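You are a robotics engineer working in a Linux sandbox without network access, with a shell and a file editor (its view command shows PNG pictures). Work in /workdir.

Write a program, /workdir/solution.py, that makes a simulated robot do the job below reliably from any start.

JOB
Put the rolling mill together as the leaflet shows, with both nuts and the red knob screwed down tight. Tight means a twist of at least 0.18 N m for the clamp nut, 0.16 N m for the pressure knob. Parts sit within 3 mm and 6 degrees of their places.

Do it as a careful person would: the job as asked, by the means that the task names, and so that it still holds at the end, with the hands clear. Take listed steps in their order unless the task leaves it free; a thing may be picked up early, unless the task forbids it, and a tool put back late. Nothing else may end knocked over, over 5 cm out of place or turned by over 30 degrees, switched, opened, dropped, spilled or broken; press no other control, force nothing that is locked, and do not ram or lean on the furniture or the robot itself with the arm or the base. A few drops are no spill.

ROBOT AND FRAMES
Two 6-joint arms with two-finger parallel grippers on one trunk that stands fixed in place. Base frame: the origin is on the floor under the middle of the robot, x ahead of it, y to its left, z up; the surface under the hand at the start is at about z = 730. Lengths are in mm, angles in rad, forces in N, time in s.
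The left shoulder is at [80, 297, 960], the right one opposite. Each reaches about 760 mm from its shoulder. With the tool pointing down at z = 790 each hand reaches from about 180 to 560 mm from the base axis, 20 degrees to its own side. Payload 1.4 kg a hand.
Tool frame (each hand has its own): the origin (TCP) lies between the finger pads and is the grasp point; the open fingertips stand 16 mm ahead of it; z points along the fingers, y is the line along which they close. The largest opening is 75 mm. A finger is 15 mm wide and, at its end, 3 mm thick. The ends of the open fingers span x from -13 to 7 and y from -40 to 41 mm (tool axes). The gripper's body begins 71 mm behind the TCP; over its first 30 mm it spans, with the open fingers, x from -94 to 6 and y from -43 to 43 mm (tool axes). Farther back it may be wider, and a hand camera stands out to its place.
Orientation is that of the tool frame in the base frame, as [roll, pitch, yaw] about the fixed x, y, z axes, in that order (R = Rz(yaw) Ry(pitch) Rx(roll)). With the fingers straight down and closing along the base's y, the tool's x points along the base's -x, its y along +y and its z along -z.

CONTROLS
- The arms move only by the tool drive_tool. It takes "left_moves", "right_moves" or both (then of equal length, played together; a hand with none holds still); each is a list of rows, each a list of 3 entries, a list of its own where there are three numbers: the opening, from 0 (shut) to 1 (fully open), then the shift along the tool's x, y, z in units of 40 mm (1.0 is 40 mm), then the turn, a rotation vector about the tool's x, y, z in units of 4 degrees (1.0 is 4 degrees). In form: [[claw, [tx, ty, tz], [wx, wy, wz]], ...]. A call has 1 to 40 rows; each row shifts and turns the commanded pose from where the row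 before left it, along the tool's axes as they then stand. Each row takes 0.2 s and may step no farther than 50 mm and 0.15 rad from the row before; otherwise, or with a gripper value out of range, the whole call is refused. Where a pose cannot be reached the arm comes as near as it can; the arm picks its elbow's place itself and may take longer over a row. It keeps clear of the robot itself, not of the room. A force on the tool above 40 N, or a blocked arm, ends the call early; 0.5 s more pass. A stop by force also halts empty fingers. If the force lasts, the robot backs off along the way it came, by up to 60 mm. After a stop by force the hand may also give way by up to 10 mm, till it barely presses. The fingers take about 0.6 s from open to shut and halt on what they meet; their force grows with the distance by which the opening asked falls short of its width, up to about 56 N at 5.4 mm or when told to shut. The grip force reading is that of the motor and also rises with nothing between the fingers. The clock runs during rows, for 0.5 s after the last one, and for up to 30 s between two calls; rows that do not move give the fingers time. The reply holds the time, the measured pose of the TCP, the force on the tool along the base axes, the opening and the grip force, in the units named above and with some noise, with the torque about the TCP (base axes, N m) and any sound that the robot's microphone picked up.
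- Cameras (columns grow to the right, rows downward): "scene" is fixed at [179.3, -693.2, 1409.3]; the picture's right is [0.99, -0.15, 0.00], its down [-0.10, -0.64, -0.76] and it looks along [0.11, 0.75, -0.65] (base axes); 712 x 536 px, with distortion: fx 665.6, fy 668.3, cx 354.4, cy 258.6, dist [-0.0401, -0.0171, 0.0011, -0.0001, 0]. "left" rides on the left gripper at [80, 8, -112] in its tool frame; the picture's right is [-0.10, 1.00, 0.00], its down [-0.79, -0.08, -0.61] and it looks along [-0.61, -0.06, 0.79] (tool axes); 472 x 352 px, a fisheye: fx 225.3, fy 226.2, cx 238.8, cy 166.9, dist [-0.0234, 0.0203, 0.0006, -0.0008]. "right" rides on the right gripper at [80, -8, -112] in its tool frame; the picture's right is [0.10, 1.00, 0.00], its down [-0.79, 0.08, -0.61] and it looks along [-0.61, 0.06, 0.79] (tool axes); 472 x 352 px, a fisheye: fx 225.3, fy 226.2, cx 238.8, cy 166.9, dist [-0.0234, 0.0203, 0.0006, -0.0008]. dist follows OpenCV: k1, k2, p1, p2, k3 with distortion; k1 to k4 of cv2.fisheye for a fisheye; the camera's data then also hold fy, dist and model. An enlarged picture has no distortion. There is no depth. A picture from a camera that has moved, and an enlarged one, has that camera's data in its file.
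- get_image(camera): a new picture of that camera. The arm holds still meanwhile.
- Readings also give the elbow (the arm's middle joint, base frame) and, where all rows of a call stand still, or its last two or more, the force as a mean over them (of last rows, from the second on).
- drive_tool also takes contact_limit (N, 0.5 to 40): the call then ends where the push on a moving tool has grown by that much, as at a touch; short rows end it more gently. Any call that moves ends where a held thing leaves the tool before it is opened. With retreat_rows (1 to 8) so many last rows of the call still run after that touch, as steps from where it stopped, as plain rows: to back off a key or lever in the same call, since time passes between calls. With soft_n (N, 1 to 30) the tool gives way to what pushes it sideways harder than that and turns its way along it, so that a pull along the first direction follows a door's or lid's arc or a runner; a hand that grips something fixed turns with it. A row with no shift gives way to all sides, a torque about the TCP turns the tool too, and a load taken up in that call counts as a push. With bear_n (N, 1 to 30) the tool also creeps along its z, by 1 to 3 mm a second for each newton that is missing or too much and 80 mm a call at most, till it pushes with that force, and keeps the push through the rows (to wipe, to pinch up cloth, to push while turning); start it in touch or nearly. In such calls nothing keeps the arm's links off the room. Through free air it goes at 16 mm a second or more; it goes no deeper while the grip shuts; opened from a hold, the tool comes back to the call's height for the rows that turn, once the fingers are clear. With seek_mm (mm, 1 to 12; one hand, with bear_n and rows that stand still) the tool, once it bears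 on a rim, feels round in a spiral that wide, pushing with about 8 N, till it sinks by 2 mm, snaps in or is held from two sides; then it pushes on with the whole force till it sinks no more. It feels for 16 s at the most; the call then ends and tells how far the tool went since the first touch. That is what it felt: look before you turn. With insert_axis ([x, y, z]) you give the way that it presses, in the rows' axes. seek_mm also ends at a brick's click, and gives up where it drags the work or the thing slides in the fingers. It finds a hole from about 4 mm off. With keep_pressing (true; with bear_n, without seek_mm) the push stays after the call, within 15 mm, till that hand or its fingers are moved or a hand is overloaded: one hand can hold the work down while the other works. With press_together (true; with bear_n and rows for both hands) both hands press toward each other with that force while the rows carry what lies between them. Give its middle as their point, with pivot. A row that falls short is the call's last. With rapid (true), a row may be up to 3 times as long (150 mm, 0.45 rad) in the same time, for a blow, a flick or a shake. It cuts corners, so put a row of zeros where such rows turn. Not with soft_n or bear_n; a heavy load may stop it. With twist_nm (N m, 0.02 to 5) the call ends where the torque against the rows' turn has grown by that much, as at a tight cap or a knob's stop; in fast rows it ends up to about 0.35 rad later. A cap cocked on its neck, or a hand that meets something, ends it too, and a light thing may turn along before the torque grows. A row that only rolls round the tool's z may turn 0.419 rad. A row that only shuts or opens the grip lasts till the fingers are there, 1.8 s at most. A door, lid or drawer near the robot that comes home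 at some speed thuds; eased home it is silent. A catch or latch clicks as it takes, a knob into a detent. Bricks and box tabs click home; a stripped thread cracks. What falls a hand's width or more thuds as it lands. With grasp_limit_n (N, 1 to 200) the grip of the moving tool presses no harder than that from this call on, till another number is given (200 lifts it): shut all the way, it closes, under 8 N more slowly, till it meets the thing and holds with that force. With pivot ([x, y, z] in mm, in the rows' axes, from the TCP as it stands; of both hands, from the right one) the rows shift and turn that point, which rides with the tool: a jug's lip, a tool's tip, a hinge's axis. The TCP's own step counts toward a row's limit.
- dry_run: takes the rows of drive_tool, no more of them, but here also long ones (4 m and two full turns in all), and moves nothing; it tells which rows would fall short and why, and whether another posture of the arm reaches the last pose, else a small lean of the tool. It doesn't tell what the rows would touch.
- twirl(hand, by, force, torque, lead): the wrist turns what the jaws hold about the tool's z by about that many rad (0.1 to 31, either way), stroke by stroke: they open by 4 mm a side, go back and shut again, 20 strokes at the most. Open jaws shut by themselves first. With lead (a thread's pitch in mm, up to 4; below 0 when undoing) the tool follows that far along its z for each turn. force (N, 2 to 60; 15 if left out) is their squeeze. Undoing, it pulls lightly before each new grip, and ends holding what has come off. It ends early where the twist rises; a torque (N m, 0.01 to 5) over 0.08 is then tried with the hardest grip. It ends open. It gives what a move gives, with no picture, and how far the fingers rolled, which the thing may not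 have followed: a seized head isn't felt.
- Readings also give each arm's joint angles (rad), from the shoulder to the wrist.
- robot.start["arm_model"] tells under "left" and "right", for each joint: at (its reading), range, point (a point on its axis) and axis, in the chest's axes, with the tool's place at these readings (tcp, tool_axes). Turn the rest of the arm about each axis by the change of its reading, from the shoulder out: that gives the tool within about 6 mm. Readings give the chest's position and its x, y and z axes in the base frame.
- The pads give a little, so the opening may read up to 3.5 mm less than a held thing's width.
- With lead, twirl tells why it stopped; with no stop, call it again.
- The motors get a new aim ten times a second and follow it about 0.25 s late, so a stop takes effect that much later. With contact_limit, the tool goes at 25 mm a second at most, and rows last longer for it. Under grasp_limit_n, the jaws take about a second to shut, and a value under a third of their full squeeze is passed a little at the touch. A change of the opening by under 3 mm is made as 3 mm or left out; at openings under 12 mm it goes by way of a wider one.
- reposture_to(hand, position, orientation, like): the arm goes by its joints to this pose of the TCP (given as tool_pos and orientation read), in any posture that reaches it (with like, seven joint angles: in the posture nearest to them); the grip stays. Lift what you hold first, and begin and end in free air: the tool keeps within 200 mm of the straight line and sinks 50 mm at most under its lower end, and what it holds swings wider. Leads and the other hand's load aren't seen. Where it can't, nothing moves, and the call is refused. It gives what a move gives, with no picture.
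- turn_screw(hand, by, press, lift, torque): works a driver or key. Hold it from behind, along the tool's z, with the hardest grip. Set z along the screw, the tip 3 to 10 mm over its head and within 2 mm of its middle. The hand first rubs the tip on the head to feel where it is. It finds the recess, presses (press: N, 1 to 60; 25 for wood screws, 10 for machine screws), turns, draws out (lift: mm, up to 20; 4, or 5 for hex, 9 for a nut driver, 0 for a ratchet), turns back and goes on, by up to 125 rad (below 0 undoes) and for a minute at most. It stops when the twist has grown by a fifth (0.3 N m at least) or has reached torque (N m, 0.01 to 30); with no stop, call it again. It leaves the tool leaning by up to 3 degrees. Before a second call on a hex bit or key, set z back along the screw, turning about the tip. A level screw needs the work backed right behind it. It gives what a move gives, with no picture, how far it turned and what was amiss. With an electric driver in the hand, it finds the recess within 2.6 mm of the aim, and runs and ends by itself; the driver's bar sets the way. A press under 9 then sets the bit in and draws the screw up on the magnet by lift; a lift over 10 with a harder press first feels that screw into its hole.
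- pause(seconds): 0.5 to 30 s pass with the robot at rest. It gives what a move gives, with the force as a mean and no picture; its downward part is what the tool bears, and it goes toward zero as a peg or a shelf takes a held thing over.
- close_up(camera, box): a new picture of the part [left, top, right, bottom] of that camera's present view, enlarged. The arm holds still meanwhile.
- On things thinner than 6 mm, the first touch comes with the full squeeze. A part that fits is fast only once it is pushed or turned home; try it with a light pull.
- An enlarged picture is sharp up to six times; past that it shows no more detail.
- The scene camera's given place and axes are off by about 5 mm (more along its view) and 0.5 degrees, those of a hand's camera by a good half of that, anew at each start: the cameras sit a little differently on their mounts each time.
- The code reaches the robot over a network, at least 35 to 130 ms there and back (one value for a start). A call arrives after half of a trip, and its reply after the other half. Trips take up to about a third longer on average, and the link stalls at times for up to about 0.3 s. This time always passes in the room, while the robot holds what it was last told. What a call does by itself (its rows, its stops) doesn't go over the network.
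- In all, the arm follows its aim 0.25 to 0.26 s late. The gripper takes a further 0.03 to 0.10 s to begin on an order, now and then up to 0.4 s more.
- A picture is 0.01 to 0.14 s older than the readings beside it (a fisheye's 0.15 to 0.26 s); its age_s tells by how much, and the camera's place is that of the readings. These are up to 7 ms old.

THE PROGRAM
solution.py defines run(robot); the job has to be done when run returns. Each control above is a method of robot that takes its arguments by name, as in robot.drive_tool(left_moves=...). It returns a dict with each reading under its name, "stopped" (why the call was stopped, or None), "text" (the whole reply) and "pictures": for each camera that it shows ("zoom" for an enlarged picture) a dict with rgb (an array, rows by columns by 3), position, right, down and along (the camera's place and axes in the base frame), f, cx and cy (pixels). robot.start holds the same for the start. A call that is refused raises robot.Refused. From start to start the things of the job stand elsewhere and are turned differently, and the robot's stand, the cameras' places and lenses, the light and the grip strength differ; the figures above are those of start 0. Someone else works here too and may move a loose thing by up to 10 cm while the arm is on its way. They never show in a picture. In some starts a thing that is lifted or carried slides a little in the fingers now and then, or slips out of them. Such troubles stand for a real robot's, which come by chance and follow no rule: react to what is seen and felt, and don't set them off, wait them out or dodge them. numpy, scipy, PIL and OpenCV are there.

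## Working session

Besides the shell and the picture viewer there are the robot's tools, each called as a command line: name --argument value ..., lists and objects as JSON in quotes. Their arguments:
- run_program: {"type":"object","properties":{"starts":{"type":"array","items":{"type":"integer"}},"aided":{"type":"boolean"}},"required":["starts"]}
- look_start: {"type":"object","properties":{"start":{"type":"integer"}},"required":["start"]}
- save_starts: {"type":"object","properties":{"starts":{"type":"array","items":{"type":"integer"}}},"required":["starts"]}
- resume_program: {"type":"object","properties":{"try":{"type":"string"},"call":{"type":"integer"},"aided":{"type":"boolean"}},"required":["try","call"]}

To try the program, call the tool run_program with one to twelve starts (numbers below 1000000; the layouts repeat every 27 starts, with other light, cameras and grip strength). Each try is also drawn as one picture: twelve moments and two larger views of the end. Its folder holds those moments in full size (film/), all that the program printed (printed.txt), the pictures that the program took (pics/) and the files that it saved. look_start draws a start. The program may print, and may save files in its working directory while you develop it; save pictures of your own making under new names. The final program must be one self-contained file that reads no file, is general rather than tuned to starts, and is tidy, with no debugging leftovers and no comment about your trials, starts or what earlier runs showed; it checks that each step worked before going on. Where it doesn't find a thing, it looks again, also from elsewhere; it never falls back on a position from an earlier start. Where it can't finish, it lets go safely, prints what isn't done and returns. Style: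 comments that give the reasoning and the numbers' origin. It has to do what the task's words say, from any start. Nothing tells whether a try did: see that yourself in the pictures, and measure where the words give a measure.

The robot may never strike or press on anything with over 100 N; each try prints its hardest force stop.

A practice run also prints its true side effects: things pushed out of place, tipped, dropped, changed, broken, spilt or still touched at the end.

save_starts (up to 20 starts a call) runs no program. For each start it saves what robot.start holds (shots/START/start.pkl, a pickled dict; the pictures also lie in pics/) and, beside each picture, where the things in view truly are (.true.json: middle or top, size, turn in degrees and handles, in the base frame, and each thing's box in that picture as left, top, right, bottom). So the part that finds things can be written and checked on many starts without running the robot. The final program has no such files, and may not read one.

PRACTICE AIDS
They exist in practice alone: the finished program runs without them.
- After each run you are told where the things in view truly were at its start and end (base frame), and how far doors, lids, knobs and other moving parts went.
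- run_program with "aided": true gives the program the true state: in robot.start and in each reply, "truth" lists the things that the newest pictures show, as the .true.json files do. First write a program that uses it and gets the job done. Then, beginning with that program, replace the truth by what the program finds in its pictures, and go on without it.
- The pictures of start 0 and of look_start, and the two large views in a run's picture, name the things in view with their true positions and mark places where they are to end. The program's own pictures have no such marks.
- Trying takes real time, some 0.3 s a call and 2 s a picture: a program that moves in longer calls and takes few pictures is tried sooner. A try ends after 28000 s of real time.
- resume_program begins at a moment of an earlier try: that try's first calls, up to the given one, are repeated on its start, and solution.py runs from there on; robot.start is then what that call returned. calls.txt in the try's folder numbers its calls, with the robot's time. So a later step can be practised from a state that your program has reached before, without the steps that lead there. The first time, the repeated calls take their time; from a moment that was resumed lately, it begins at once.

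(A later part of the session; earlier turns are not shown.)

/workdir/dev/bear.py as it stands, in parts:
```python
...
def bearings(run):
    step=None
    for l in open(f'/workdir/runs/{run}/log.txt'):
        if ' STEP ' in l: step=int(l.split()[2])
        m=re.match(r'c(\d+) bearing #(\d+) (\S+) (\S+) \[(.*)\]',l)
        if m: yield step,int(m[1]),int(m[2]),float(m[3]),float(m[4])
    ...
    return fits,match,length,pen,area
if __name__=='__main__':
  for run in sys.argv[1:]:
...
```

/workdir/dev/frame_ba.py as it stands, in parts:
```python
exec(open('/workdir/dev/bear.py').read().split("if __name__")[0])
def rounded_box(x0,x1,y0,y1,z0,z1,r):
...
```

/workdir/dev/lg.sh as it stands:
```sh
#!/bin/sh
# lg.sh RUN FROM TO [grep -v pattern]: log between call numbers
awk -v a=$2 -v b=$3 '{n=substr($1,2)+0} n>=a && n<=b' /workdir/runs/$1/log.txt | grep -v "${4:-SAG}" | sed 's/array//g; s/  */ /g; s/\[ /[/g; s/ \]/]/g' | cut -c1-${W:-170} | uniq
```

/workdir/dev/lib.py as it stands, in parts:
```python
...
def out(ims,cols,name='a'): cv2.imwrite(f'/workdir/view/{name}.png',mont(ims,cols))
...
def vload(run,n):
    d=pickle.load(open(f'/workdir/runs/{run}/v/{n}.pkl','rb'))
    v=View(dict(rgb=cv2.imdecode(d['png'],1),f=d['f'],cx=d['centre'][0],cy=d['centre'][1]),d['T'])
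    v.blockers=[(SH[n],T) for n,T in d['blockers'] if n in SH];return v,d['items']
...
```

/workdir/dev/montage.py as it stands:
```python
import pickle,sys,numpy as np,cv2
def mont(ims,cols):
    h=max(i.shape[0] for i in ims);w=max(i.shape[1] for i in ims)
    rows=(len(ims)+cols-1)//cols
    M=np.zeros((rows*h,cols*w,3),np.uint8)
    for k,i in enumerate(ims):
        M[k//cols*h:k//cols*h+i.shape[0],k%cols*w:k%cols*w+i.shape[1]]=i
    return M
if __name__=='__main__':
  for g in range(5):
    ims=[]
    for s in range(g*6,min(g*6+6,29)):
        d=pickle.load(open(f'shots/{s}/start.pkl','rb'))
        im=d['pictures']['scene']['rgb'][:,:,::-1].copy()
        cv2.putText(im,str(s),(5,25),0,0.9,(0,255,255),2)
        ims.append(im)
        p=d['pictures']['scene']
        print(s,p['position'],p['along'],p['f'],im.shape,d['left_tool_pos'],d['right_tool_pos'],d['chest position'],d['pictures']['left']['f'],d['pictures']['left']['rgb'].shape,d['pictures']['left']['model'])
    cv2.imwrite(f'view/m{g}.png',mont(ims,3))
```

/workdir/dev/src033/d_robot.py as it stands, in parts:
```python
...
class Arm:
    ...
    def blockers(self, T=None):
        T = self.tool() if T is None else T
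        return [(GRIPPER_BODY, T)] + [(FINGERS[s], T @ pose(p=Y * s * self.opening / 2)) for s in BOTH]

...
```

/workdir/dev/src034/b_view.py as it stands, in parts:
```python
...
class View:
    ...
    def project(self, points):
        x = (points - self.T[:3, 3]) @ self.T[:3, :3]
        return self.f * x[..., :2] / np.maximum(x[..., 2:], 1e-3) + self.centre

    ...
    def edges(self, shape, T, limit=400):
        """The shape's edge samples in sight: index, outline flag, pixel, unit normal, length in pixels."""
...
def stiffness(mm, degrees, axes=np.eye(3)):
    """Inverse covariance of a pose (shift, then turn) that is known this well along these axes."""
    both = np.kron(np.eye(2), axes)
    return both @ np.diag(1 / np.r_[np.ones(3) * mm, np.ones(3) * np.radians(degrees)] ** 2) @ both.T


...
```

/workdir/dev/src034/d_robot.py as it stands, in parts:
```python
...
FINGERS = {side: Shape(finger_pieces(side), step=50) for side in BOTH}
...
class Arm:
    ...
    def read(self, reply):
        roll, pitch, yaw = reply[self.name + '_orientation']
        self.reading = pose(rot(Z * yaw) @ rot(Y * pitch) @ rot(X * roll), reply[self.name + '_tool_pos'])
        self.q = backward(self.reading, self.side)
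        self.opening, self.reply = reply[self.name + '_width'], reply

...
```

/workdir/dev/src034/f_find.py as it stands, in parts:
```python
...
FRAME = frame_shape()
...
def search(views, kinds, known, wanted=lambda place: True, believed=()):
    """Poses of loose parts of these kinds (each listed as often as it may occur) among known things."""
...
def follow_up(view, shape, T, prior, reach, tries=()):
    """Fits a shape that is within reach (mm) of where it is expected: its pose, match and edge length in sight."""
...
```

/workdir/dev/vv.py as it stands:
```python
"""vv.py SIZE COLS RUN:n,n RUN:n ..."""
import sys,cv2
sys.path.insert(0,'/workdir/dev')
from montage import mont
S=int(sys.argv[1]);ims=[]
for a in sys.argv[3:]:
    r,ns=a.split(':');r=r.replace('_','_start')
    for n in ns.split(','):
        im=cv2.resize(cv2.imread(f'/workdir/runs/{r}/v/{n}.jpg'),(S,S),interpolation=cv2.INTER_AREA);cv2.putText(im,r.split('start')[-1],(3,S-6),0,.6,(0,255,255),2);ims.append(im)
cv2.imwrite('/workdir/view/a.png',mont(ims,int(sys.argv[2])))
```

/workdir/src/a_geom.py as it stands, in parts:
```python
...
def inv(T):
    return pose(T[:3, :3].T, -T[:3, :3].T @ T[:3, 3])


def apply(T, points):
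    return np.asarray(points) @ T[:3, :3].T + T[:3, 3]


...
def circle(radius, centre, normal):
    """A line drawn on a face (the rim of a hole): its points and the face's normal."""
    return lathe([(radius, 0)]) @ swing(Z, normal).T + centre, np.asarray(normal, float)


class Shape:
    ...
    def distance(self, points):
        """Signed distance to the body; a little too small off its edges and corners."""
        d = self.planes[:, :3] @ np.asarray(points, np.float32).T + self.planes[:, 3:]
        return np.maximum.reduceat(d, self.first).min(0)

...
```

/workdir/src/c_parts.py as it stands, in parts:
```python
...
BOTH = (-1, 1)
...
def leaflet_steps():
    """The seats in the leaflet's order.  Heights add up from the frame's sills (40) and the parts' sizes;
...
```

```bash
cd /workdir && sed -n '/^class Arm/,$p' src/d_robot.py; grep -n "^[A-Z_]* =" src/d_robot.py | cut -c1-150
```

```text
class Arm:
    """One arm with its camera.  Poses are in the mill's frame, joint angles are as the motors read them."""

    def __init__(self, robot, name):
        self.robot, self.name, self.side = robot, name, 1 if name == 'left' else -1
        self.read(robot.start)
        self.aim, self.aim_known = self.reading, True       # rows build on the commanded pose
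        self.lens = robot.start['pictures'][name]
        self.given_mount = inv(self.reading) @ camera_pose(self.lens)
        self.base, self.offsets, self.mount = np.eye(4), np.zeros(6), self.given_mount
        self.asked_opening, self.sag = FULL_OPENING, EMPTY_SAG
        self.held, self.way_out, self.partner = None, [], None

    def read(self, reply):
        roll, pitch, yaw = reply[self.name + '_orientation']
        self.reading = pose(rot(Z * yaw) @ rot(Y * pitch) @ rot(X * roll), reply[self.name + '_tool_pos'])
        self.q = backward(self.reading, self.side)
        self.opening, self.reply = reply[self.name + '_width'], reply

    def tool(self, q=None):
        return self.base @ forward((self.q if q is None else q) + self.offsets, self.side)[0]

    def reach(self, T):
        return backward(inv(self.base) @ T, self.side) - self.offsets

    def link_balls(self, q):
        """Centres and radii of balls that cover the upper arm, the forearm and the wrist."""
        elbow, pitch, wrist = forward(q + self.offsets, self.side)[1]
        shoulder = np.array([60, 300 * self.side, 960])
        back = unit((wrist - shoulder) * [1, 1, 0])
        back -= (back @ (pitch - wrist)) * (pitch - wrist) / WRIST_LINK ** 2
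        centres = np.vstack([np.linspace(shoulder, elbow, 5)[1:], np.linspace(elbow, pitch, 7)[1:],
                             wrist + np.outer([0, 45], unit(back))])
        return apply(self.base, centres), np.array([50, 50, 50, 65, 60, 50, 45, 45, 45, 48, 40, 38])

    def own_clearance(self, q, opening):
        """Gap between the hand and what the robot keeps it out of, as dry_run shows it: the bench, and 65 mm round
        the arm's foot and upper arm.  The robot reckons with a stouter gripper body than the true one, and with
        the command, which leads by some mm."""
        (T, joints), (centres, radii) = forward(q, self.side), gripper_balls(opening)
        centres, radii = apply(T, np.vstack([centres, (-88, 0, -87), (0, 0, -87)])), np.r_[radii, 22, 22]
        shoulder = np.array([60, 300 * self.side, 960])
        spine = [*np.linspace(shoulder - 100 * Z, shoulder, 4), *np.linspace(shoulder, joints[0], 8)]
        return (np.minimum(cdist(centres, spine).min(1) - 65, BENCH.distance(centres) - 8) - radii).min()

    # -- moving

    def drive(self, commands, **options):
        """Sends joint commands, one for each 0.2 s.  The robot rounds rows to two decimals; so does this."""
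        rows = []
        for goal in forward(np.array(commands), self.side)[0]:
            distance, angle = gap(self.aim, goal)
            for left in range(max(1, math.ceil(distance / 48), math.ceil(angle / 8.2)), 0, -1):
                step = inv(self.aim) @ between(self.aim, goal, 1 / left)
                shift, turn = np.round(step[:3, 3] / 40, 2), np.round(np.degrees(rotvec(step[:3, :3])) / 4, 2)
                self.aim = self.aim @ pose(rot(np.radians(4 * turn)), 40 * shift)
                rows.append([self.asked_opening / FULL_OPENING, shift.tolist(), turn.tolist()])
        for first in range(0, len(rows), 40):
            self.read(self.robot.drive_tool(**{self.name + '_moves': rows[first:first + 40]}, **options))
            if self.reply['stopped'] or 'out of reach' in self.reply['text']:
                # A call that is cut short leaves both arms' commands near their readings, but not just on them.
                for arm in (self.partner, self):
                    arm.read(self.reply)
                    arm.aim, arm.aim_known = arm.reading, False
                raise Setback(f'the {self.name} arm was stopped: {self.reply["stopped"] or "out of reach"}')

    def regain_aim(self):
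        """In free air: a move to a pose given outright makes the commanded pose known again."""
        if not self.aim_known:
            self.partner.drive([self.partner.q])            # so it is no matter whether its command is reset as well
            T = forward(np.clip(self.q + self.lead(self.q), LIMITS[0] + 0.02, LIMITS[1] - 0.02), self.side)[0]
            angles = [math.atan2(T[2, 1], T[2, 2]), -math.asin(T[2, 0]), math.atan2(T[1, 0], T[0, 0])]
            self.read(self.robot.reposture_to(hand=self.name, position=T[:3, 3].tolist(), orientation=angles,
                                              like=self.reply[self.name + '_joint angles']))
            self.aim, self.aim_known = T, True

    def follow(self, path, rest=3, **options):
        """Runs along joint angles; each joint's command leads by what its friction holds it back.

        The wrist takes about a second to catch up, so some rows of rest follow before anything is looked at."""
        path = np.vstack([self.q, path])
        k = np.arange(1, len(path))
        trend = path[np.minimum(k + 1, len(path) - 1)] - path[np.maximum(k - 3, 0)]
        commands = path[1:] + [self.lead(q) for q in path[1:]] + FRICTION * np.clip(trend / 0.004, -1, 1)
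        self.drive(np.clip([*commands, *[commands[-1]] * rest], LIMITS[0] + 0.005, LIMITS[1] - 0.005), **options)

    def twist(self, path, torque):
        """Runs along joint angles with a turning thing in the hand; True if that stopped it with this torque."""
        try:
            self.follow(path, 0, twist_nm=torque)
        except Setback as stop:
            if 'torque grew' not in str(stop):
                raise
        return bool(self.reply['stopped'])

    def line(self, goal, step=8.0, partly=False):
        """Joint angles along the straight way to a tool pose, step mm (or step / 3 degrees) apart."""
        start = self.tool()
        distance, angle = gap(start, goal)
        n = max(2, math.ceil(max(distance, 3 * angle) / step))
        path = np.vstack([self.q, self.reach(np.array([between(start, goal, k / n) for k in range(1, n + 1)]))])
        possible = np.cumprod((joint_room(path[1:]) > -0.02) & (abs(np.diff(path, axis=0)).max(1) < 0.5)).sum()
        if possible < n and not partly:
            raise Setback(f'the {self.name} arm cannot follow a straight line there')
        return path[1:possible + 1] if possible else path[:1]

    def glide(self, goal, step=8.0, rest=3):
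        self.follow(self.line(goal, step), rest)

    def settle(self, goal, swings=6, size=1.8):
        """Comes to rest within about 1 mm of a pose, where plain moves stick up to 10 mm off.

        The joints swing about the goal with fading strokes, so friction cannot hold them to one side.
        What error stays is sag, and is allowed for from then on."""
        q = self.shake(goal, swings, size)
        note('SAG', self.name, self.held and self.held.kind.name, (q * 1000).round().tolist(), ((self.lead(q) + q - self.q) * 1000).round(1).tolist())
        self.sag = np.clip(self.sag + (0.7 if joint_distance(q, self.q) > 5 else 0.3) * (q - self.q), -0.03, 0.03)

    def shake(self, goal, swings=5, size=1.8):
        q, n = self.line(goal)[-1], 4 * swings
        wave = np.r_[0, np.linspace(size, 0.7, n) * np.sin(np.arange(1, n + 1) * np.pi / 2), 0]
        # Neighbouring joints swing against each other, which keeps the tool's own swing small.
        self.drive(q + self.lead(q) + np.outer(wave, FRICTION * [1, 1, -1, -1, -1, 1]))
        return q

    def jaws(self, opening, rows=4, **options):
        """Sets the opening (mm) with the arm at rest and its springs slack."""
        self.asked_opening = float(np.clip(opening, 0, FULL_OPENING))
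        self.sag = EMPTY_SAG
        self.drive([self.q + self.sag] * rows, **options)

    def lead(self, q):
        """How far the command must lead the joints against their sag and the weight of what is held."""
        if self.held is None:
            return self.sag
        height = (self.tool(q + np.vstack([np.zeros(6), 1e-4 * np.eye(6)])) @ self.held.grip)[:, 2, 3]
        return self.sag + (height[1:] - height[0]) / 1e-4 * 9.81e-6 * self.held.kind.grams / SPRING

    # -- seeing

    def camera(self, q=None):
        return self.tool(q) @ self.mount

    def fisheye(self, points, q=None):
        """Where points fall in the camera's plain picture (its small distortion does not matter here)."""
        x = apply(inv(self.camera(q)), points)
        sideways = norm(x[:, :2], axis=1, keepdims=True) + 1e-9
        angle = np.arctan2(sideways, x[:, 2:])
        return self.lens['f'] * angle * x[:, :2] / sideways + [self.lens['cx'], self.lens['cy']]

    def look(self, points, widest=300):
        """An enlarged picture that just holds the points."""
        pixels = self.fisheye(np.asarray(points))
        size = np.array(self.lens['rgb'].shape[1::-1])
        low, high = np.clip(pixels.min(0), 0, size - 1), np.clip(pixels.max(0), 0, size - 1)
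        half = np.clip((high - low) / 2, 30, widest / 2)
        middle = np.clip((low + high) / 2, half, size - 1 - half)
        corners = np.r_[middle - half, middle + half].round().astype(int).tolist()
        picture = self.robot.close_up(camera=self.name, box=corners)['pictures']['zoom']
        view = View(picture)
        view.q, view.opening = backward(view.T @ inv(self.given_mount), self.side), self.opening
        self.q = view.q
        self.place_view(view)
        return view

    def place_view(self, view):
        """Gives a view the pose that the present calibration says it was taken from."""
        T = self.tool(view.q)
        view.T = T @ self.mount
        view.blockers = [(GRIPPER_BODY, T)] + [(FINGERS[s], T @ pose(p=Y * s * view.opening / 2)) for s in BOTH]
8:LIMITS = np.array([[-2.0, -1.536, 0.35, -1.536, -1.536, -2.059], [2.0, 2.059, 3.054, 1.536, 1.536, 2.059]])
10:WRIST_TO_TCP = np.array([44, 0, 166.3])
11:DOWN = np.diag([-1.0, 1.0, -1.0])
12:FULL_OPENING = 75.0
14:FRICTION = np.array([7.5, 21.5, 16.5, 11.5, 11, 12]) * 1e-3
16:EMPTY_SAG = np.array([0, -1.5, -3.5, 0, 0, 0]) * 1e-3
18:SPRING = np.array([80, 80, 80, 10, 10, 10])
20:BENCH = Shape([box(-80, 162, -442, 442, 798, 862), box(-80, 0, -40, 40, 862, 2000)], step=900)
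70:FINGER_CUTS = np.array([(16, -3, 4.9, -0.3, 2.3), (14.7, -5.3, 6.5, -0.2, 2.8), (-5, -23.2, 6.5, 0.7, 5.8),
73:GRIPPER_BODY = Shape([box(-94, 6, -43, 43, -101, -71), box(-90, 8, -38, 38, -71, -62)], step=50)
101:FINGERS = {side: Shape(finger_pieces(side), step=50) for side in BOTH}
102:SKIN = gripper_skin()
```

```bash
cd /workdir && awk '/STEP 7 /,/STEP 8 /' runs/034_start131/log.txt | grep "measure\|SETBACK\| end \|route" | sed 's/  */ /g; s/\[ /[/g' | cut -c1-130 | head -34
```

```text
c382 route steel gear r tilt45 x[-0.7 0.1 -0.7] w37+22 s0 @[166. -231. 12.] > r tilt45 x[-0. -0.7 -0.7] w37+16 s0 @[-0. -76. 55.]
c403 end [0.4 -3.2 0.5 -0.2 0.4 -0.4]
c406 end [0.3 -3.3 0. -0.6 0.5 -0.7]
c409 end [0.4 -3.3 0.1 -0.8 0.7 -1. ]
c414 measure 0.87 403.55 [0.3 -4. -0.4 -0.3 0. -0.6] 0.99
c417 measure 0.85 481.96 [0.6 -2.6 -0.2 0.1 0. -0.5] 0.32
c420 measure 0.87 529.21 [0.3 -2.6 0.2 0. 0. -0.6] 0.36
c424 measure 0.92 407.21 [0.3 -2.4 0.3 0.1 0. -0.6] 0.19
c424 SETBACK the steel gear does not sit in its place
c424 route steel gear r tilt45 x[-0. -0.7 -0.7] w37+22 s0 @[0. -78. 55.] > r tilt45 x[-0. -0.7 -0.7] w37+16 s0 @[-0. -76. 55.]
c446 end [0.3 -3.2 0.4 -0.4 0.3 -0.2]
c449 end [0.2 -3. 0.1 -0.8 0.6 -0.5]
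c452 end [-0. -3.1 0.1 -0.8 0.9 -0.9]
c457 measure 0.88 392.08 [0.1 -2.8 -0.1 -0.2 0. -0.4] 0.28
c460 measure 0.88 485.76 [0.1 -2.6 0.1 -0.1 0. -0.5] -0.15
c463 measure 0.85 529.17 [0. -2. -0. 0.1 0. -0.2] 0.03
c467 measure 0.93 408.99 [-0.1 -2.1 -0.1 -0.1 0. -0.5] -0.17
c467 SETBACK the steel gear does not sit in its place
c467 route steel gear r tilt45 x[-0. -0.7 -0.7] w37+22 s0 @[-0. -78. 55.] > r tilt45 x[-0. -0.7 -0.7] w37+16 s0 @[-0. -76. 55.]
c489 end [0.1 -3. 0.5 -0.2 0.3 -0.1]
c492 end [0.5 -2.7 0.1 -0.7 0.5 -0.4]
c495 end [0.2 -3.1 0.1 -0.8 1. -0.9]
c500 measure 0.88 408.01 [0.5 -3. -0.2 -0.2 0. -0.4] 0.52
c503 measure 0.86 491.29 [0.3 -2.9 0.1 -0. 0. -0.5] -0.12
c506 measure 0.86 527.90 [0.2 -2.4 0.1 0.2 0. -0.3] 0.25
c510 measure 0.91 424.64 [0.2 -2.3 0.2 -0.1 0. -0.5] 0.39
c510 SETBACK the steel gear does not sit in its place
c510 route steel gear r tilt45 x[-0. -0.7 -0.7] w37+22 s0 @[0. -78. 55.] > r tilt45 x[-0. -0.7 -0.7] w37+16 s0 @[-0. -76. 55.]
c538 end [0. -3. 0.3 -0.2 0.2 -0.1]
c541 end [0. -2.9 0.1 -0.4 0.5 -0.5]
c544 end [-0.1 -2.7 -0.1 -0.6 0.7 -0.8]
c549 measure 0.86 395.30 [0.2 -2.7 -0.1 -0.2 0. -0.5] 0.33
c552 measure 0.87 487.62 [0. -2.6 0.1 -0. 0. -0.6] -0.37
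c555 measure 0.87 527.53 [0. -2.1 0. 0.1 0. -0.4] -0.01
```

```bash
cd /workdir && awk '/STEP 7 /,/STEP 11 /' runs/034_start131/log.txt | grep "measure\|SETBACK\| end \|STEP" | sed 's/  */ /g; s/\[ /[/g' | cut -c1-90 | tail -n +32; python - <<'E'
import glob,re,numpy as np
for d in sorted(glob.glob('runs/03[234]_start*')):
    step=None;M={}
    for l in open(d+'/log.txt'):
        w=l.split()
        if len(w)<2: continue
        if w[1]=='STEP': step=int(w[2])
        if w[1]=='measure' and step in(2,5,7,8,10): M.setdefault(step,[]).append(float(re.search(r'\[(.*)\]',l)[1].split()[1]))
    print(d[5:],{k:v[:2] for k,v in M.items()})
E
```

```text
c559 measure 0.92 425.55 [0. -2.2 -0. -0.3 0. -0.8] 0.34
c559 SETBACK the steel gear does not sit in its place
c586 end [0.2 -2.8 0.4 -0.3 0.3 -0.3]
c589 end [0.3 -2.5 0.2 -0.4 0.6 -0.7]
c592 end [0.1 -2.7 0. -0.8 0.9 -0.9]
c597 measure 0.87 403.32 [0.2 -2.6 -0.2 -0.3 0. -0.6] 0.59
c600 measure 0.87 486.79 [0.3 -2.5 0.1 -0. 0. -0.5] 0.10
c603 measure 0.85 528.00 [0.1 -1.9 0. 0.1 0. -0.3] 0.41
c603 STEP 8 steel gear real 1904 cpu 254 sim 1349 {'drive_tool': 1221, 'close_up': 209}
c634 end [-0.4 -2.7 0.7 -0.1 0.2 -0.2]
c637 end [-0.3 -2.7 0.4 -0.6 0.4 -0.5]
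c640 end [-0.4 -2.9 0.4 -0.9 0.7 -0.9]
c645 measure 0.83 396.94 [-0.3 -2.4 0.2 -0.2 0. -0.7] -0.47
c648 measure 0.81 525.52 [-0.3 -2. -0.1 0.1 0. -0.9] -0.48
c651 measure 0.93 404.27 [-0.1 -1.8 -0. 0. 0. -0.7] -0.27
c653 measure 0.88 259.74 [0. -1.7 -0.1 0.3 0. -0.2] 1.06
c655 measure 0.93 404.31 [0. -1.7 0.1 0.1 0. -0.6] -0.71
c655 STEP 9 gear guard real 2058 cpu 283 sim 1449 {'drive_tool': 1323, 'close_up': 231}
c687 end [0.4 -0.3 2.9 0. -0.2 -0.3]
c690 end [0.3 0.5 -0.3 -0. -0.2 -0.3]
c696 measure 0.98 309.09 [0.4 -0. 0. 0.3 -0. 0.1] 0.20
c696 STEP 10 hand wheel real 2163 cpu 295 sim 1535 {'drive_tool': 1402, 'close_up': 244}
c729 end [-0.6 0.8 -0.4 -0.3 0.4 0.3]
c732 end [-0.4 0.2 -0.1 -0.1 0.6 0.5]
c737 measure 0.74 509.95 [-0.2 0.6 -0.1 -0.3 0. 0.6] 0.58
c737 STEP 11 feed rest real 2274 cpu 306 sim 1623 {'drive_tool': 1486, 'close_up': 258}
032_start30 {2: [0.2], 5: [-0.1], 7: [-0.8], 8: [-0.9, 0.0], 10: [1.2]}
032_start31 {2: [0.0], 5: [-0.2], 7: [-0.4], 8: [-0.6, 0.0], 10: [-0.2]}
032_start38 {2: [-0.0], 5: [-0.1], 7: [0.0], 8: [0.5, 0.3], 10: [0.1]}
032_start51 {2: [-0.1], 5: [0.2], 7: [-1.0], 8: [0.7, 0.1], 10: [0.7]}
032_start53 {2: [-0.3], 5: [0.1], 7: [-0.3], 8: [0.6, -0.2], 10: [1.6]}
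032_start68 {2: [-0.1], 5: [0.2], 7: [-1.5], 8: [0.8, 0.0], 10: [2.5, -0.2]}
032_start69 {2: [-0.0], 5: [-0.2], 7: [-1.3], 8: [-0.5, -1.0], 10: [-0.8]}
032_start76 {2: [-0.3], 5: [-0.1], 7: [-0.6], 8: [0.3, -0.0], 10: [2.0]}
033_start104 {}
033_start86 {2: [0.3, 0.6], 5: [-0.3], 7: [0.4], 8: [0.8, 0.0], 10: [2.4, 0.7]}
033_start87 {2: [0.1], 5: [-0.3], 7: [-0.2], 8: [-1.0, 0.0], 10: [0.6]}
033_start89 {2: [-0.3], 5: [0.0], 7: [-0.6], 8: [-1.1, 0.5], 10: [1.3]}
033_start90 {2: [0.0], 5: [0.1], 7: [-1.2], 8: [0.7, 0.0], 10: [1.2]}
033_start91 {2: [0.0], 5: [0.1], 7: [0.1], 8: [0.4, 0.2], 10: [0.7]}
033_start97 {2: [-0.3], 5: [0.3], 7: [-1.4], 8: [-0.0, -1.1], 10: [1.4]}
033_start98 {2: [-0.1], 5: [-0.1], 7: [-0.6], 8: [-0.1, -1.1], 10: [0.7]}
034_start108 {2: [0.3], 5: [0.3], 7: [0.4], 8: [0.0, 0.0], 10: [0.7]}
034_start110 {2: [0.2], 5: [-0.5], 7: [-0.6], 8: [-1.0, -0.3], 10: [1.3]}
034_start121 {2: [-0.2], 5: [0.1], 7: [-0.8], 8: [-0.4, 0.0], 10: [-0.0]}
034_start127 {2: [-0.0], 5: [0.0], 7: [-1.1], 8: [-0.8, 0.0], 10: [2.2, 2.7]}
034_start128 {2: [-0.2], 5: [0.1], 7: [-0.5], 8: [1.3, -0.9], 10: [2.0]}
034_start129 {2: [-0.0], 5: [-0.2], 7: [0.5], 8: [0.4, 0.4], 10: [1.9]}
034_start131 {2: [-0.4], 5: [-0.4], 7: [-4.0, -2.6], 8: [-2.4, -2.0], 10: [0.6]}
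034_start133 {2: [0.4], 5: [0.0], 7: [-0.5], 8: [-0.2, 0.0], 10: [1.0]}
```

```bash
cd /workdir && ls runs/034_start131 | grep -v state | head; cat > /tmp/m.py <<'E'
exec(open('/workdir/dev/bear.py').read().split("if __name__")[0])
seats=leaflet_steps();ims=[]
run='034_start131';B=[b for b in bearings(run) if b[0] in(7,8)]
print([b[2] for b in B][-8:])
for n in (178,B[-3][2]):
    v,items=vload(run,n);F=follow_up(v,FRAME,items[0][1],stiffness(5,1.3),5)[0]
    it=[(s.kind.shape,F@s.T) for s in seats[:9]]
    v.blockers=[(FRAME,F)]+it
    im=cv2.resize(np.clip(v.rgb[:,:,::-1]*1.8,0,255).astype(np.uint8),None,fx=2,fy=2,interpolation=cv2.INTER_CUBIC)
    for s,T in v.blockers:
        for u in (v.edges(s,T,3000)[2]+.5)*2: cv2.circle(im,tuple(u.astype(int)),1,(255,0,255),-1)
    u=(v.project(apply(F,np.array([0,-50,70.])))*2).astype(int);im=cv2.copyMakeBorder(im,330,330,330,330,0);ims.append(im[u[1]:u[1]+660,u[0]:u[0]+660])
out(ims,2)
E
OMP_NUM_THREADS=1 python /tmp/m.py
```

```text
calls.txt
film
film.png
log.txt
pics
printed.txt
solution.py
survey.pkl
v
[289, 291, 293, 294, 296, 298, 300, 302]
```

View /workdir/view/a.png

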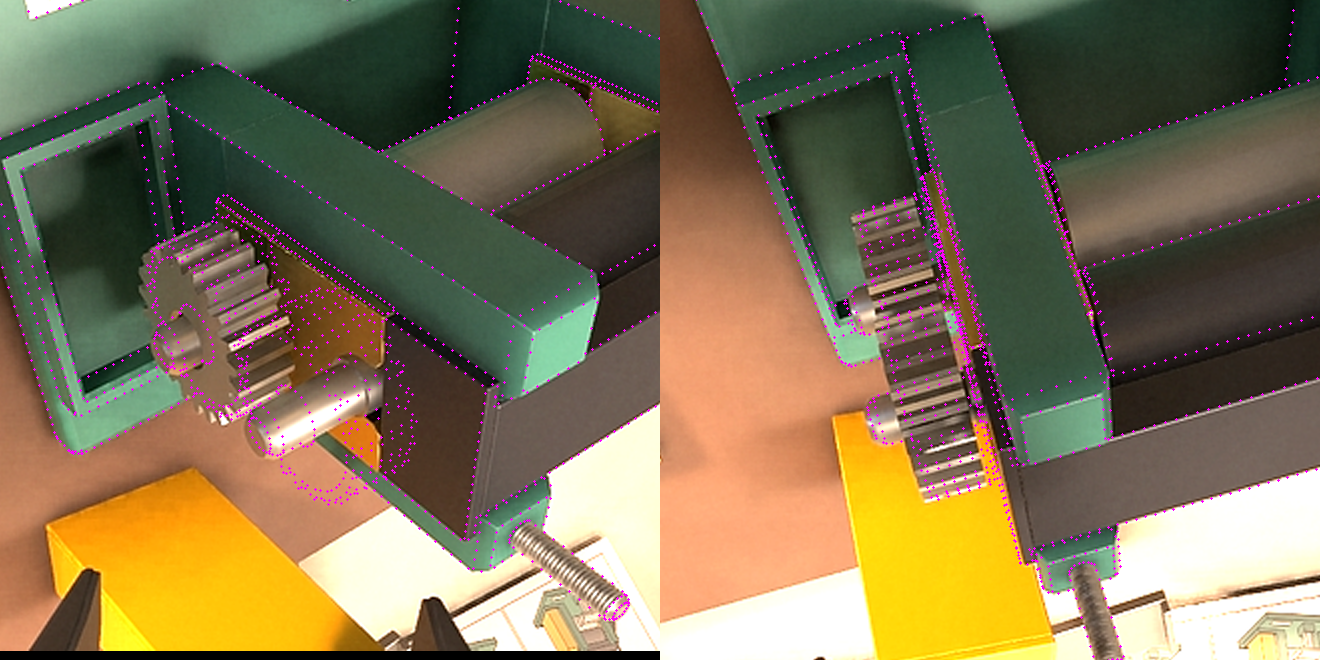

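```bash
cd /workdir && sed -n 66,112p src/d_robot.py; cat > /tmp/m.py <<'E'
exec(open('/workdir/dev/bear.py').read().split("if __name__")[0])
seats=leaflet_steps()
H={s:Shape([FINGERS[s].hull],step=50) for s in BOTH}
for d in sorted(glob.glob('runs/03[34]_start*')):
    run=d[5:];L=open(d+'/log.txt').read().split('\n');step=None;E={}
    for a,b in zip(L,L[1:]):
        if ' STEP ' in a: step=int(a.split()[2])
        if step in(7,8) and ' end ' in b: E.setdefault(step,[]).append((int(a.split()[2][1:]),float(re.search(r'\[(.*)\]',b)[1].split()[1])))
    for step,e in E.items():
        e=e[:3];v,items=vload(run,e[-1][0]);F=follow_up(v,FRAME,items[0][1],stiffness(5,1.3),5)[0]
        if v.T[2,3]>140: continue
        P=np.vstack([FRAME.point]+[apply(s.T,s.kind.shape.point) for s in seats[:7]]);o=''
        for s,(sh,T) in zip(BOTH,v.blockers[1:3]):
            Q=apply(inv(T)@F,P);a,b=sh.distance(Q),H[s].distance(Q);o+=f' | {a.min():.1f} hull {b.min():.1f} {P[b.argmin()].round()}'
        print(run[9:],step,[x[1] for x in e],(inv(F)@v.blockers[0][1])[:3,3].round(1),o)
E
OMP_NUM_THREADS=1 python /tmp/m.py | sed 's/  */ /g; s/\[ /[/g'
```

```text
# The gripper, in its tool frame, measured from close-up pictures.  A finger is a wedge; each row
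# below is a cut through it: z, least x, most x, inner face and back (from the middle of the pad).
# ----------------------------------------------------------------------------------------------

FINGER_CUTS = np.array([(16, -3, 4.9, -0.3, 2.3), (14.7, -5.3, 6.5, -0.2, 2.8), (-5, -23.2, 6.5, 0.7, 5.8),
                        (-18, -34.5, 6.5, 1.3, 9.4), (-30, -44.7, 6.5, 1.8, 14.7), (-45, -62.7, 6.5, 2.5, 21),
                        (-55, -94, 6.5, 3, 24.2), (-63, -94, 6.5, 3.3, 24.2)])
GRIPPER_BODY = Shape([box(-94, 6, -43, 43, -101, -71), box(-90, 8, -38, 38, -71, -62)], step=50)


def finger_pieces(side, opening=0.0):
    cuts = [box(x0, x1, side * (y0 + opening / 2), side * (y1 + opening / 2), z, z)
            for z, x0, x1, y0, y1 in FINGER_CUTS]
    return [np.vstack(cuts[:3])] + [np.vstack(cuts[k:k + 2]) for k in range(2, len(cuts) - 1)]


def finger_cut(z):
    return [np.interp(z, FINGER_CUTS[::-1, 0], FINGER_CUTS[::-1, k]) for k in range(1, 5)]


def gripper_skin():
    """Balls (x, y, z, radius, side of the finger they move with) that cover the gripper and its camera."""
    balls = []
    for z in np.r_[16, 14.7, 11:-20:-4, -24:-63:-6.5]:
        x0, x1, y0, y1 = finger_cut(z)
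        across = np.linspace(x0, x1, 2 + int((x1 - x0) / (4 if z > -20 else 7)))
        rim = [(x, y) for x in across for y in (y0, y1)] + [(x, (y0 + y1) / 2) for x in (x0, x1) if y1 - y0 > 8]
        balls += [(x, s * y, z, 0, s) for x, y in rim for s in BOTH]
    balls += [(x, y, -66, 6, 0) for x in np.linspace(-87, 2, 9) for y in np.linspace(-36, 36, 7)]
    balls += [(x, y, -87, 14, 0) for x in np.linspace(-82, -6, 5) for y in (-31, -10, 10, 31)]
    balls += [(-44, 0, z, 33, 0) for z in (-115, -135, -155)]
    balls += [(x, 0, -122, 10, 0) for x in np.arange(-5, 70, 12)] + [(84, y, -118, 22, 0) for y in (-7, 7)]
    return np.array(balls, float)


FINGERS = {side: Shape(finger_pieces(side), step=50) for side in BOTH}
SKIN = gripper_skin()


def gripper_balls(opening):
    return SKIN[:, :3] + np.outer(SKIN[:, 4], Y * opening / 2), SKIN[:, 3]


class Setback(Exception):
    """Something did not go as planned; the step is thought over and tried again."""


86 7 [-2.6, -0.8, -0.8] [0.7 -76. 56.4] | 6.0 hull 0.7 [18. -57. 94.] | 5.5 hull -1.2 [-18. -57. 104.]
89 7 [-2.8, -0.5] [0.6 -75.1 56.2] | 5.1 hull -0.8 [22. -53. 119.] | 4.7 hull -1.5 [-18. -57. 94.]
89 8 [-1.9, -0.6] [0.3 -76.2 89. ] | 6.0 hull 0.9 [17. -57. 119.] | 5.8 hull 0.6 [-17. -57. 119.]
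90 7 [-0.8] [0.8 -77.3 54.6] | 7.3 hull 0.5 [18. -57. 96.] | 7.2 hull -0.7 [-18. -57. 102.]
91 7 [-1.5, 0.2] [0.7 -74.2 54.7] | 4.2 hull -2.5 [22. -53. 119.] | 4.1 hull -2.5 [-28. -53. 119.]
91 8 [-2.6, 0.2] [0.1 -75.9 90.4] | 5.5 hull 0.5 [17. -57. 119.] | 5.6 hull 0.5 [-17. -57. 119.]
97 7 [-1.3, -1.0, -0.9] [-0.2 -76.8 53.3] | 6.8 hull 0.1 [18. -57. 104.] | 6.3 hull -0.5 [-18. -57. 104.]
97 8 [-3.0, -0.4] [0.8 -76. 90.6] | 5.7 hull 1.1 [18. -57. 118.] | 5.5 hull 0.8 [-17. -57. 119.]
98 8 [-1.4, -0.5] [-0.2 -75.1 89.1] | 4.8 hull -0.2 [18. -57. 118.] | 4.8 hull -0.1 [-18. -57. 118.]
110 7 [-2.3, -0.4] [0.5 -75.6 55.3] | 5.7 hull -0.5 [22. -53. 119.] | 5.2 hull -1.4 [-18. -57. 96.]
110 8 [-2.1, -1.7, -1.3] [1. -82. 92.9] | 10.0 hull 5.6 [17. -57. 119.] | 11.0 hull 8.0 [-11. -57. 119.]
121 7 [-0.7] [0.6 -76.4 55.3] | 6.3 hull -0.0 [20. -53. 119.] | 6.2 hull -1.2 [-18. -57. 100.]
127 7 [-1.4, -0.9, -0.7] [0.8 -76.9 55.3] | 6.9 hull 0.6 [20. -53. 119.] | 6.7 hull -1.2 [-18. -57. 104.]
128 8 [-2.1, -1.0, -1.1] [0.5 -75.4 91.7] | 5.1 hull 0.5 [18. -57. 118.] | 4.8 hull 0.1 [-17. -57. 119.]
129 7 [-3.1, -0.3] [1.6 -75.2 57. ] | 5.2 hull 2.1 [29. -53. 96.] | 2.8 hull -3.7 [-5. -57. 119.]
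129 8 [-1.7, -0.3] [0.5 -75.2 91.1] | 5.0 hull 0.8 [18. -57. 118.] | 4.6 hull 0.3 [-17. -57. 119.]
131 7 [-3.2, -3.3, -3.3] [2.1 -78.7 56. ] | 8.8 hull 2.4 [20. -53. 119.] | 8.1 hull -1.7 [-17. -57. 119.]
131 8 [-2.7, -2.7, -2.9] [1.2 -78.4 90.1] | 8.2 hull 2.9 [17. -57. 119.] | 7.7 hull 2.4 [-17. -57. 119.]
133 7 [-2.3, -0.4] [0.8 -76. 55. ] | 5.8 hull -0.6 [28. -53. 119.] | 6.1 hull -0.7 [-18. -57. 94.]
```

```bash
cd /workdir; awk '/STEP 11 /,/STEP 12 /' runs/034_start131/log.txt | grep -v "inspect \|SAG\|bearing\|found" | sed 's/  */ /g; s/\[ /[/g' | cut -c1-140 | head -60
```

```text
c737 STEP 11 feed rest real 2274 cpu 306 sim 1623 {'drive_tool': 1486, 'close_up': 258}
c741 route feed rest l tilt60 x[0. 0.5 -0.9] w34+22 s0 @[180. -23. 45.] > l tilt60 x[-0.4 0.2 -0.9] w34+22 s0 @[33. 284. 54.]
c743 fit #346 0.92 337.12 [1.7 0.7 -1.3 -0.2 2.9 -0. ]
c745 fit #347 0.85 280.42 [-1.1 -7.5 -0.3 2.5 0.2 -1. ]
c745 near [0.8 0.5 3.4]
c745 SETBACK the left arm cannot follow a straight line there
c750 route feed rest l tilt46 x[-0.7 -0.1 -0.7] w56+19 s0 @[199. -28. 42.] > l tilt45 x[-0.4 0.6 -0.7] w56+19 s0 @[-93. -153. 51.]
c752 fit #350 0.40 501.57 [-3.6 -10.1 1.3 0.2 0.2 -1.7]
c752 SETBACK the feed rest is not where it was
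c756 route feed rest l tilt60 x[-0. 0.5 -0.9] w34+22 s0 @[179. 8. 44.] > l tilt60 x[-0.4 0.2 -0.9] w34+22 s0 @[8. 298. 53.]
c758 fit #353 0.90 333.58 [-0.6 -1.6 -0.9 -0.4 0.9 -1. ]
c760 fit #354 0.79 323.04 [-1.7 -7.4 0.2 1.2 0.1 0.3]
c760 near [1.7 4.9 7. ]
c762 fit #355 0.83 268.99 [0.5 -5.4 0.4 0.1 -0.2 -1.4]
c762 near [1.5 1.5 4.8]
c764 fit #356 0.86 268.63 [1.9 -4.1 0.9 -0.5 -0.2 -0.4]
c764 near [1.3 2.2 3.9]
c766 fit #357 0.85 271.05 [1. -3.5 1.3 -0.2 -0.2 0.2]
c766 near [12.5 5.8 3.4]
c766 SETBACK the hand did not get round the feed rest
c771 route feed rest l tilt68 x[-0. 0.4 -0.9] w34+22 s0 @[181. -12. 58.] > l tilt68 x[-0.3 0.2 -0.9] w34+22 s0 @[22. 291. 67.]
c773 fit #360 0.90 297.11 [-0.3 1.8 -0.4 -0.7 -0.1 -0.9]
c775 fit #361 0.86 299.62 [-1.7 -2.2 0.9 -0.8 -0.1 -1.5]
c775 near [9.5 6.3 4.4]
c777 fit #362 0.86 303.88 [2.1 -1.2 1.1 -0.4 -0.1 -0.6]
c777 near [8.6 4.7 4.3]
c779 fit #363 0.80 342.86 [-0.5 0.3 -0.1 -1.1 0.6 0.7]
c779 near [1.1 0.8 0.2]
c781 fit #364 0.83 282.94 [-1.5 -4.7 -2.5 3.8 -0.3 0.1]
c781 near [5.9 2.6 6. ]
c783 fit #365 0.87 335.14 [1.7 -1.8 0.8 -0.2 -0.5 0.2]
c783 near [6.1 0.7 1.5]
c785 fit #366 0.89 334.35 [0. -1.2 0.6 0. 0.8 1.4]
c785 near [6.2 1.6 0.1]
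c785 SETBACK the hand did not get round the feed rest
c790 route feed rest l tilt46 x[-0.7 -0.1 -0.7] w56+19 s0 @[198. -30. 42.] > l tilt45 x[-0.4 0.6 -0.7] w56+19 s0 @[-93. -153. 51.]
c792 fit #369 0.40 498.52 [-3. -8.1 1.4 0.3 0.2 -1.5]
c792 SETBACK the feed rest is not where it was
c796 route feed rest l tilt60 x[-0. 0.5 -0.9] w34+22 s0 @[180. 8. 44.] > l tilt60 x[-0.4 0.2 -0.9] w34+22 s0 @[8. 298. 53.]
c798 fit #372 0.88 329.33 [-1.2 -4.7 -0.8 -0. -0.2 -1.1]
c800 fit #373 0.80 267.35 [-0.8 -4.8 0.3 0.8 0. -2. ]
c800 near [2.8 5. 5.1]
c800 SETBACK the left arm cannot follow a straight line there
c805 route feed rest l tilt60 x[-0. 0.5 -0.9] w34+22 s0 @[182. -19. 44.] > l tilt60 x[-0.4 0.2 -0.9] w34+22 s0 @[29. 286. 53.]
c807 fit #376 0.91 335.19 [-0.8 -5.1 -0.7 -0. 0.2 -0.9]
c809 fit #377 0.82 279.03 [-1.7 -3.5 -0.1 1.7 0.2 -2.6]
c809 near [1. 2.3 3.9]
c809 SETBACK the left arm cannot follow a straight line there
c814 route feed rest l tilt46 x[-0.7 -0.1 -0.7] w56+19 s0 @[199. -28. 42.] > l tilt45 x[-0.4 0.6 -0.7] w56+19 s0 @[-93. -153. 51.]
c816 fit #380 0.39 499.25 [-3.8 -8.6 1.4 0.3 0.2 -1.5]
c816 SETBACK the feed rest is not where it was
c820 route feed rest l tilt68 x[-0. 0.4 -0.9] w34+22 s0 @[182. -7. 58.] > l tilt68 x[-0.3 0.2 -0.9] w34+22 s0 @[22. 291. 67.]
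c822 fit #383 0.88 338.56 [-1. 0.1 -0.5 -0.1 0.1 -0. ]
c824 fit #384 0.86 271.80 [-0.6 -3.7 -0.7 0.7 0.1 -0.1]
c824 near [2.7 0.7 4.3]
c826 fit #385 0.85 275.07 [0. -4.7 0.5 -0.1 0. 0. ]
c826 near [1.6 1.4 4.6]
c828 fit #386 0.88 274.05 [1.5 0.8 0.6 0.2 -0. -0.3]
c828 near [1.1 0.8 0.2]
c829 width 33.10 33.80
```

```bash
cd /workdir && W=150 sh dev/lg.sh 034_start131 760 785 "fit\|inspect\|found\|near"; grep -n " cal " runs/034_start131/log.txt | sed 's/  */ /g' | cut -c1-80; OMP_NUM_THREADS=1 python dev/vv.py 440 3 034_131:350,353,354,356,357,366
```

```text
c763 SAG left None [-256.0, 1435.0, 466.0, 678.0, -989.0, -964.0] [1.5, 5.0, -10.7, 2.0, -4.4, -4.3]
c765 SAG left None [-260.0, 1500.0, 336.0, 737.0, -997.0, -963.0] [4.3, -1.7, -36.4, 8.3, -3.6, -0.3]
c766 SETBACK the hand did not get round the feed rest
c771 route feed rest l tilt68 x[-0. 0.4 -0.9] w34+22 s0 @[181. -12. 58.] > l tilt68 x[-0.3 0.2 -0.9] w34+22 s0 @[22. 291. 67.]
c776 SAG left None [-185.0, 1296.0, 755.0, 461.0, -1181.0, -946.0] [1.2, 5.3, -5.7, 7.5, -5.9, -1.5]
c778 SAG left None [-184.0, 1328.0, 687.0, 507.0, -1192.0, -961.0] [1.3, 0.9, -1.3, -8.6, -8.2, 4.0]
c782 SAG left None [-249.0, 1374.0, 627.0, 455.0, -1110.0, -870.0] [4.2, 6.0, 7.2, -9.2, 3.2, 0.9]
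c784 SAG left None [-252.0, 1366.0, 646.0, 424.0, -1107.0, -858.0] [1.7, 3.4, -12.6, 4.4, 3.2, -3.5]
c785 SETBACK the hand did not get round the feed rest
1:c8 cal #1 0.62 [-18. -11.1 -0.4 -4.4 0.5 0.5]
2:c12 cal #2 0.71 [-1.2 5.5 -0.6 -0.5 -1.2 0.4]
3:c15 cal #3 0.72 [-1.4 -0.3 -0.8 0.6 0.1 -0.3]
4:c18 cal #4 0.69 [ 0.2 -3.3 1.4 -0.6 0.5 -0.1]
5:c20 cal #5 0.70 [ 1.9 1.6 -0.5 -0. -0.1 0.2]
6:c22 cal #6 0.72 [ 1.8 1.6 -1.4 0.2 -0. 0.2]
7:c24 cal #7 0.74 [-1.5 -0.4 1.5 -0.2 0.3 0.1]
8:c26 cal #8 0.69 [-0.7 -2.5 -0.3 -0.3 0. -0.2]
9:c30 cal #9 0.71 [ 15.7 -23. -8.9 -1.5 0.1 -2.4]
10:c34 cal #10 0.70 [ -1.3 8.4 -11.3 -0.3 3. -0.1]
11:c37 cal #11 0.68 [ 4.3 -0.2 0.5 0.5 -0.8 0.2]
12:c40 cal #12 0.72 [ 6.2 2.7 7.5 0.5 -0.3 0.1]
13:c42 cal #13 0.72 [-6.5 1.9 -2.8 -0.7 0.8 0.3]
14:c44 cal #14 0.72 [-9.7 5.8 3.7 0.2 0.7 0.6]
15:c46 cal #15 0.67 [ 8. 1.2 4.4 0.7 -0.4 0.2]
16:c48 cal #16 0.69 [ 3.6 3.7 1.4 0.9 -0.2 0.1]
```

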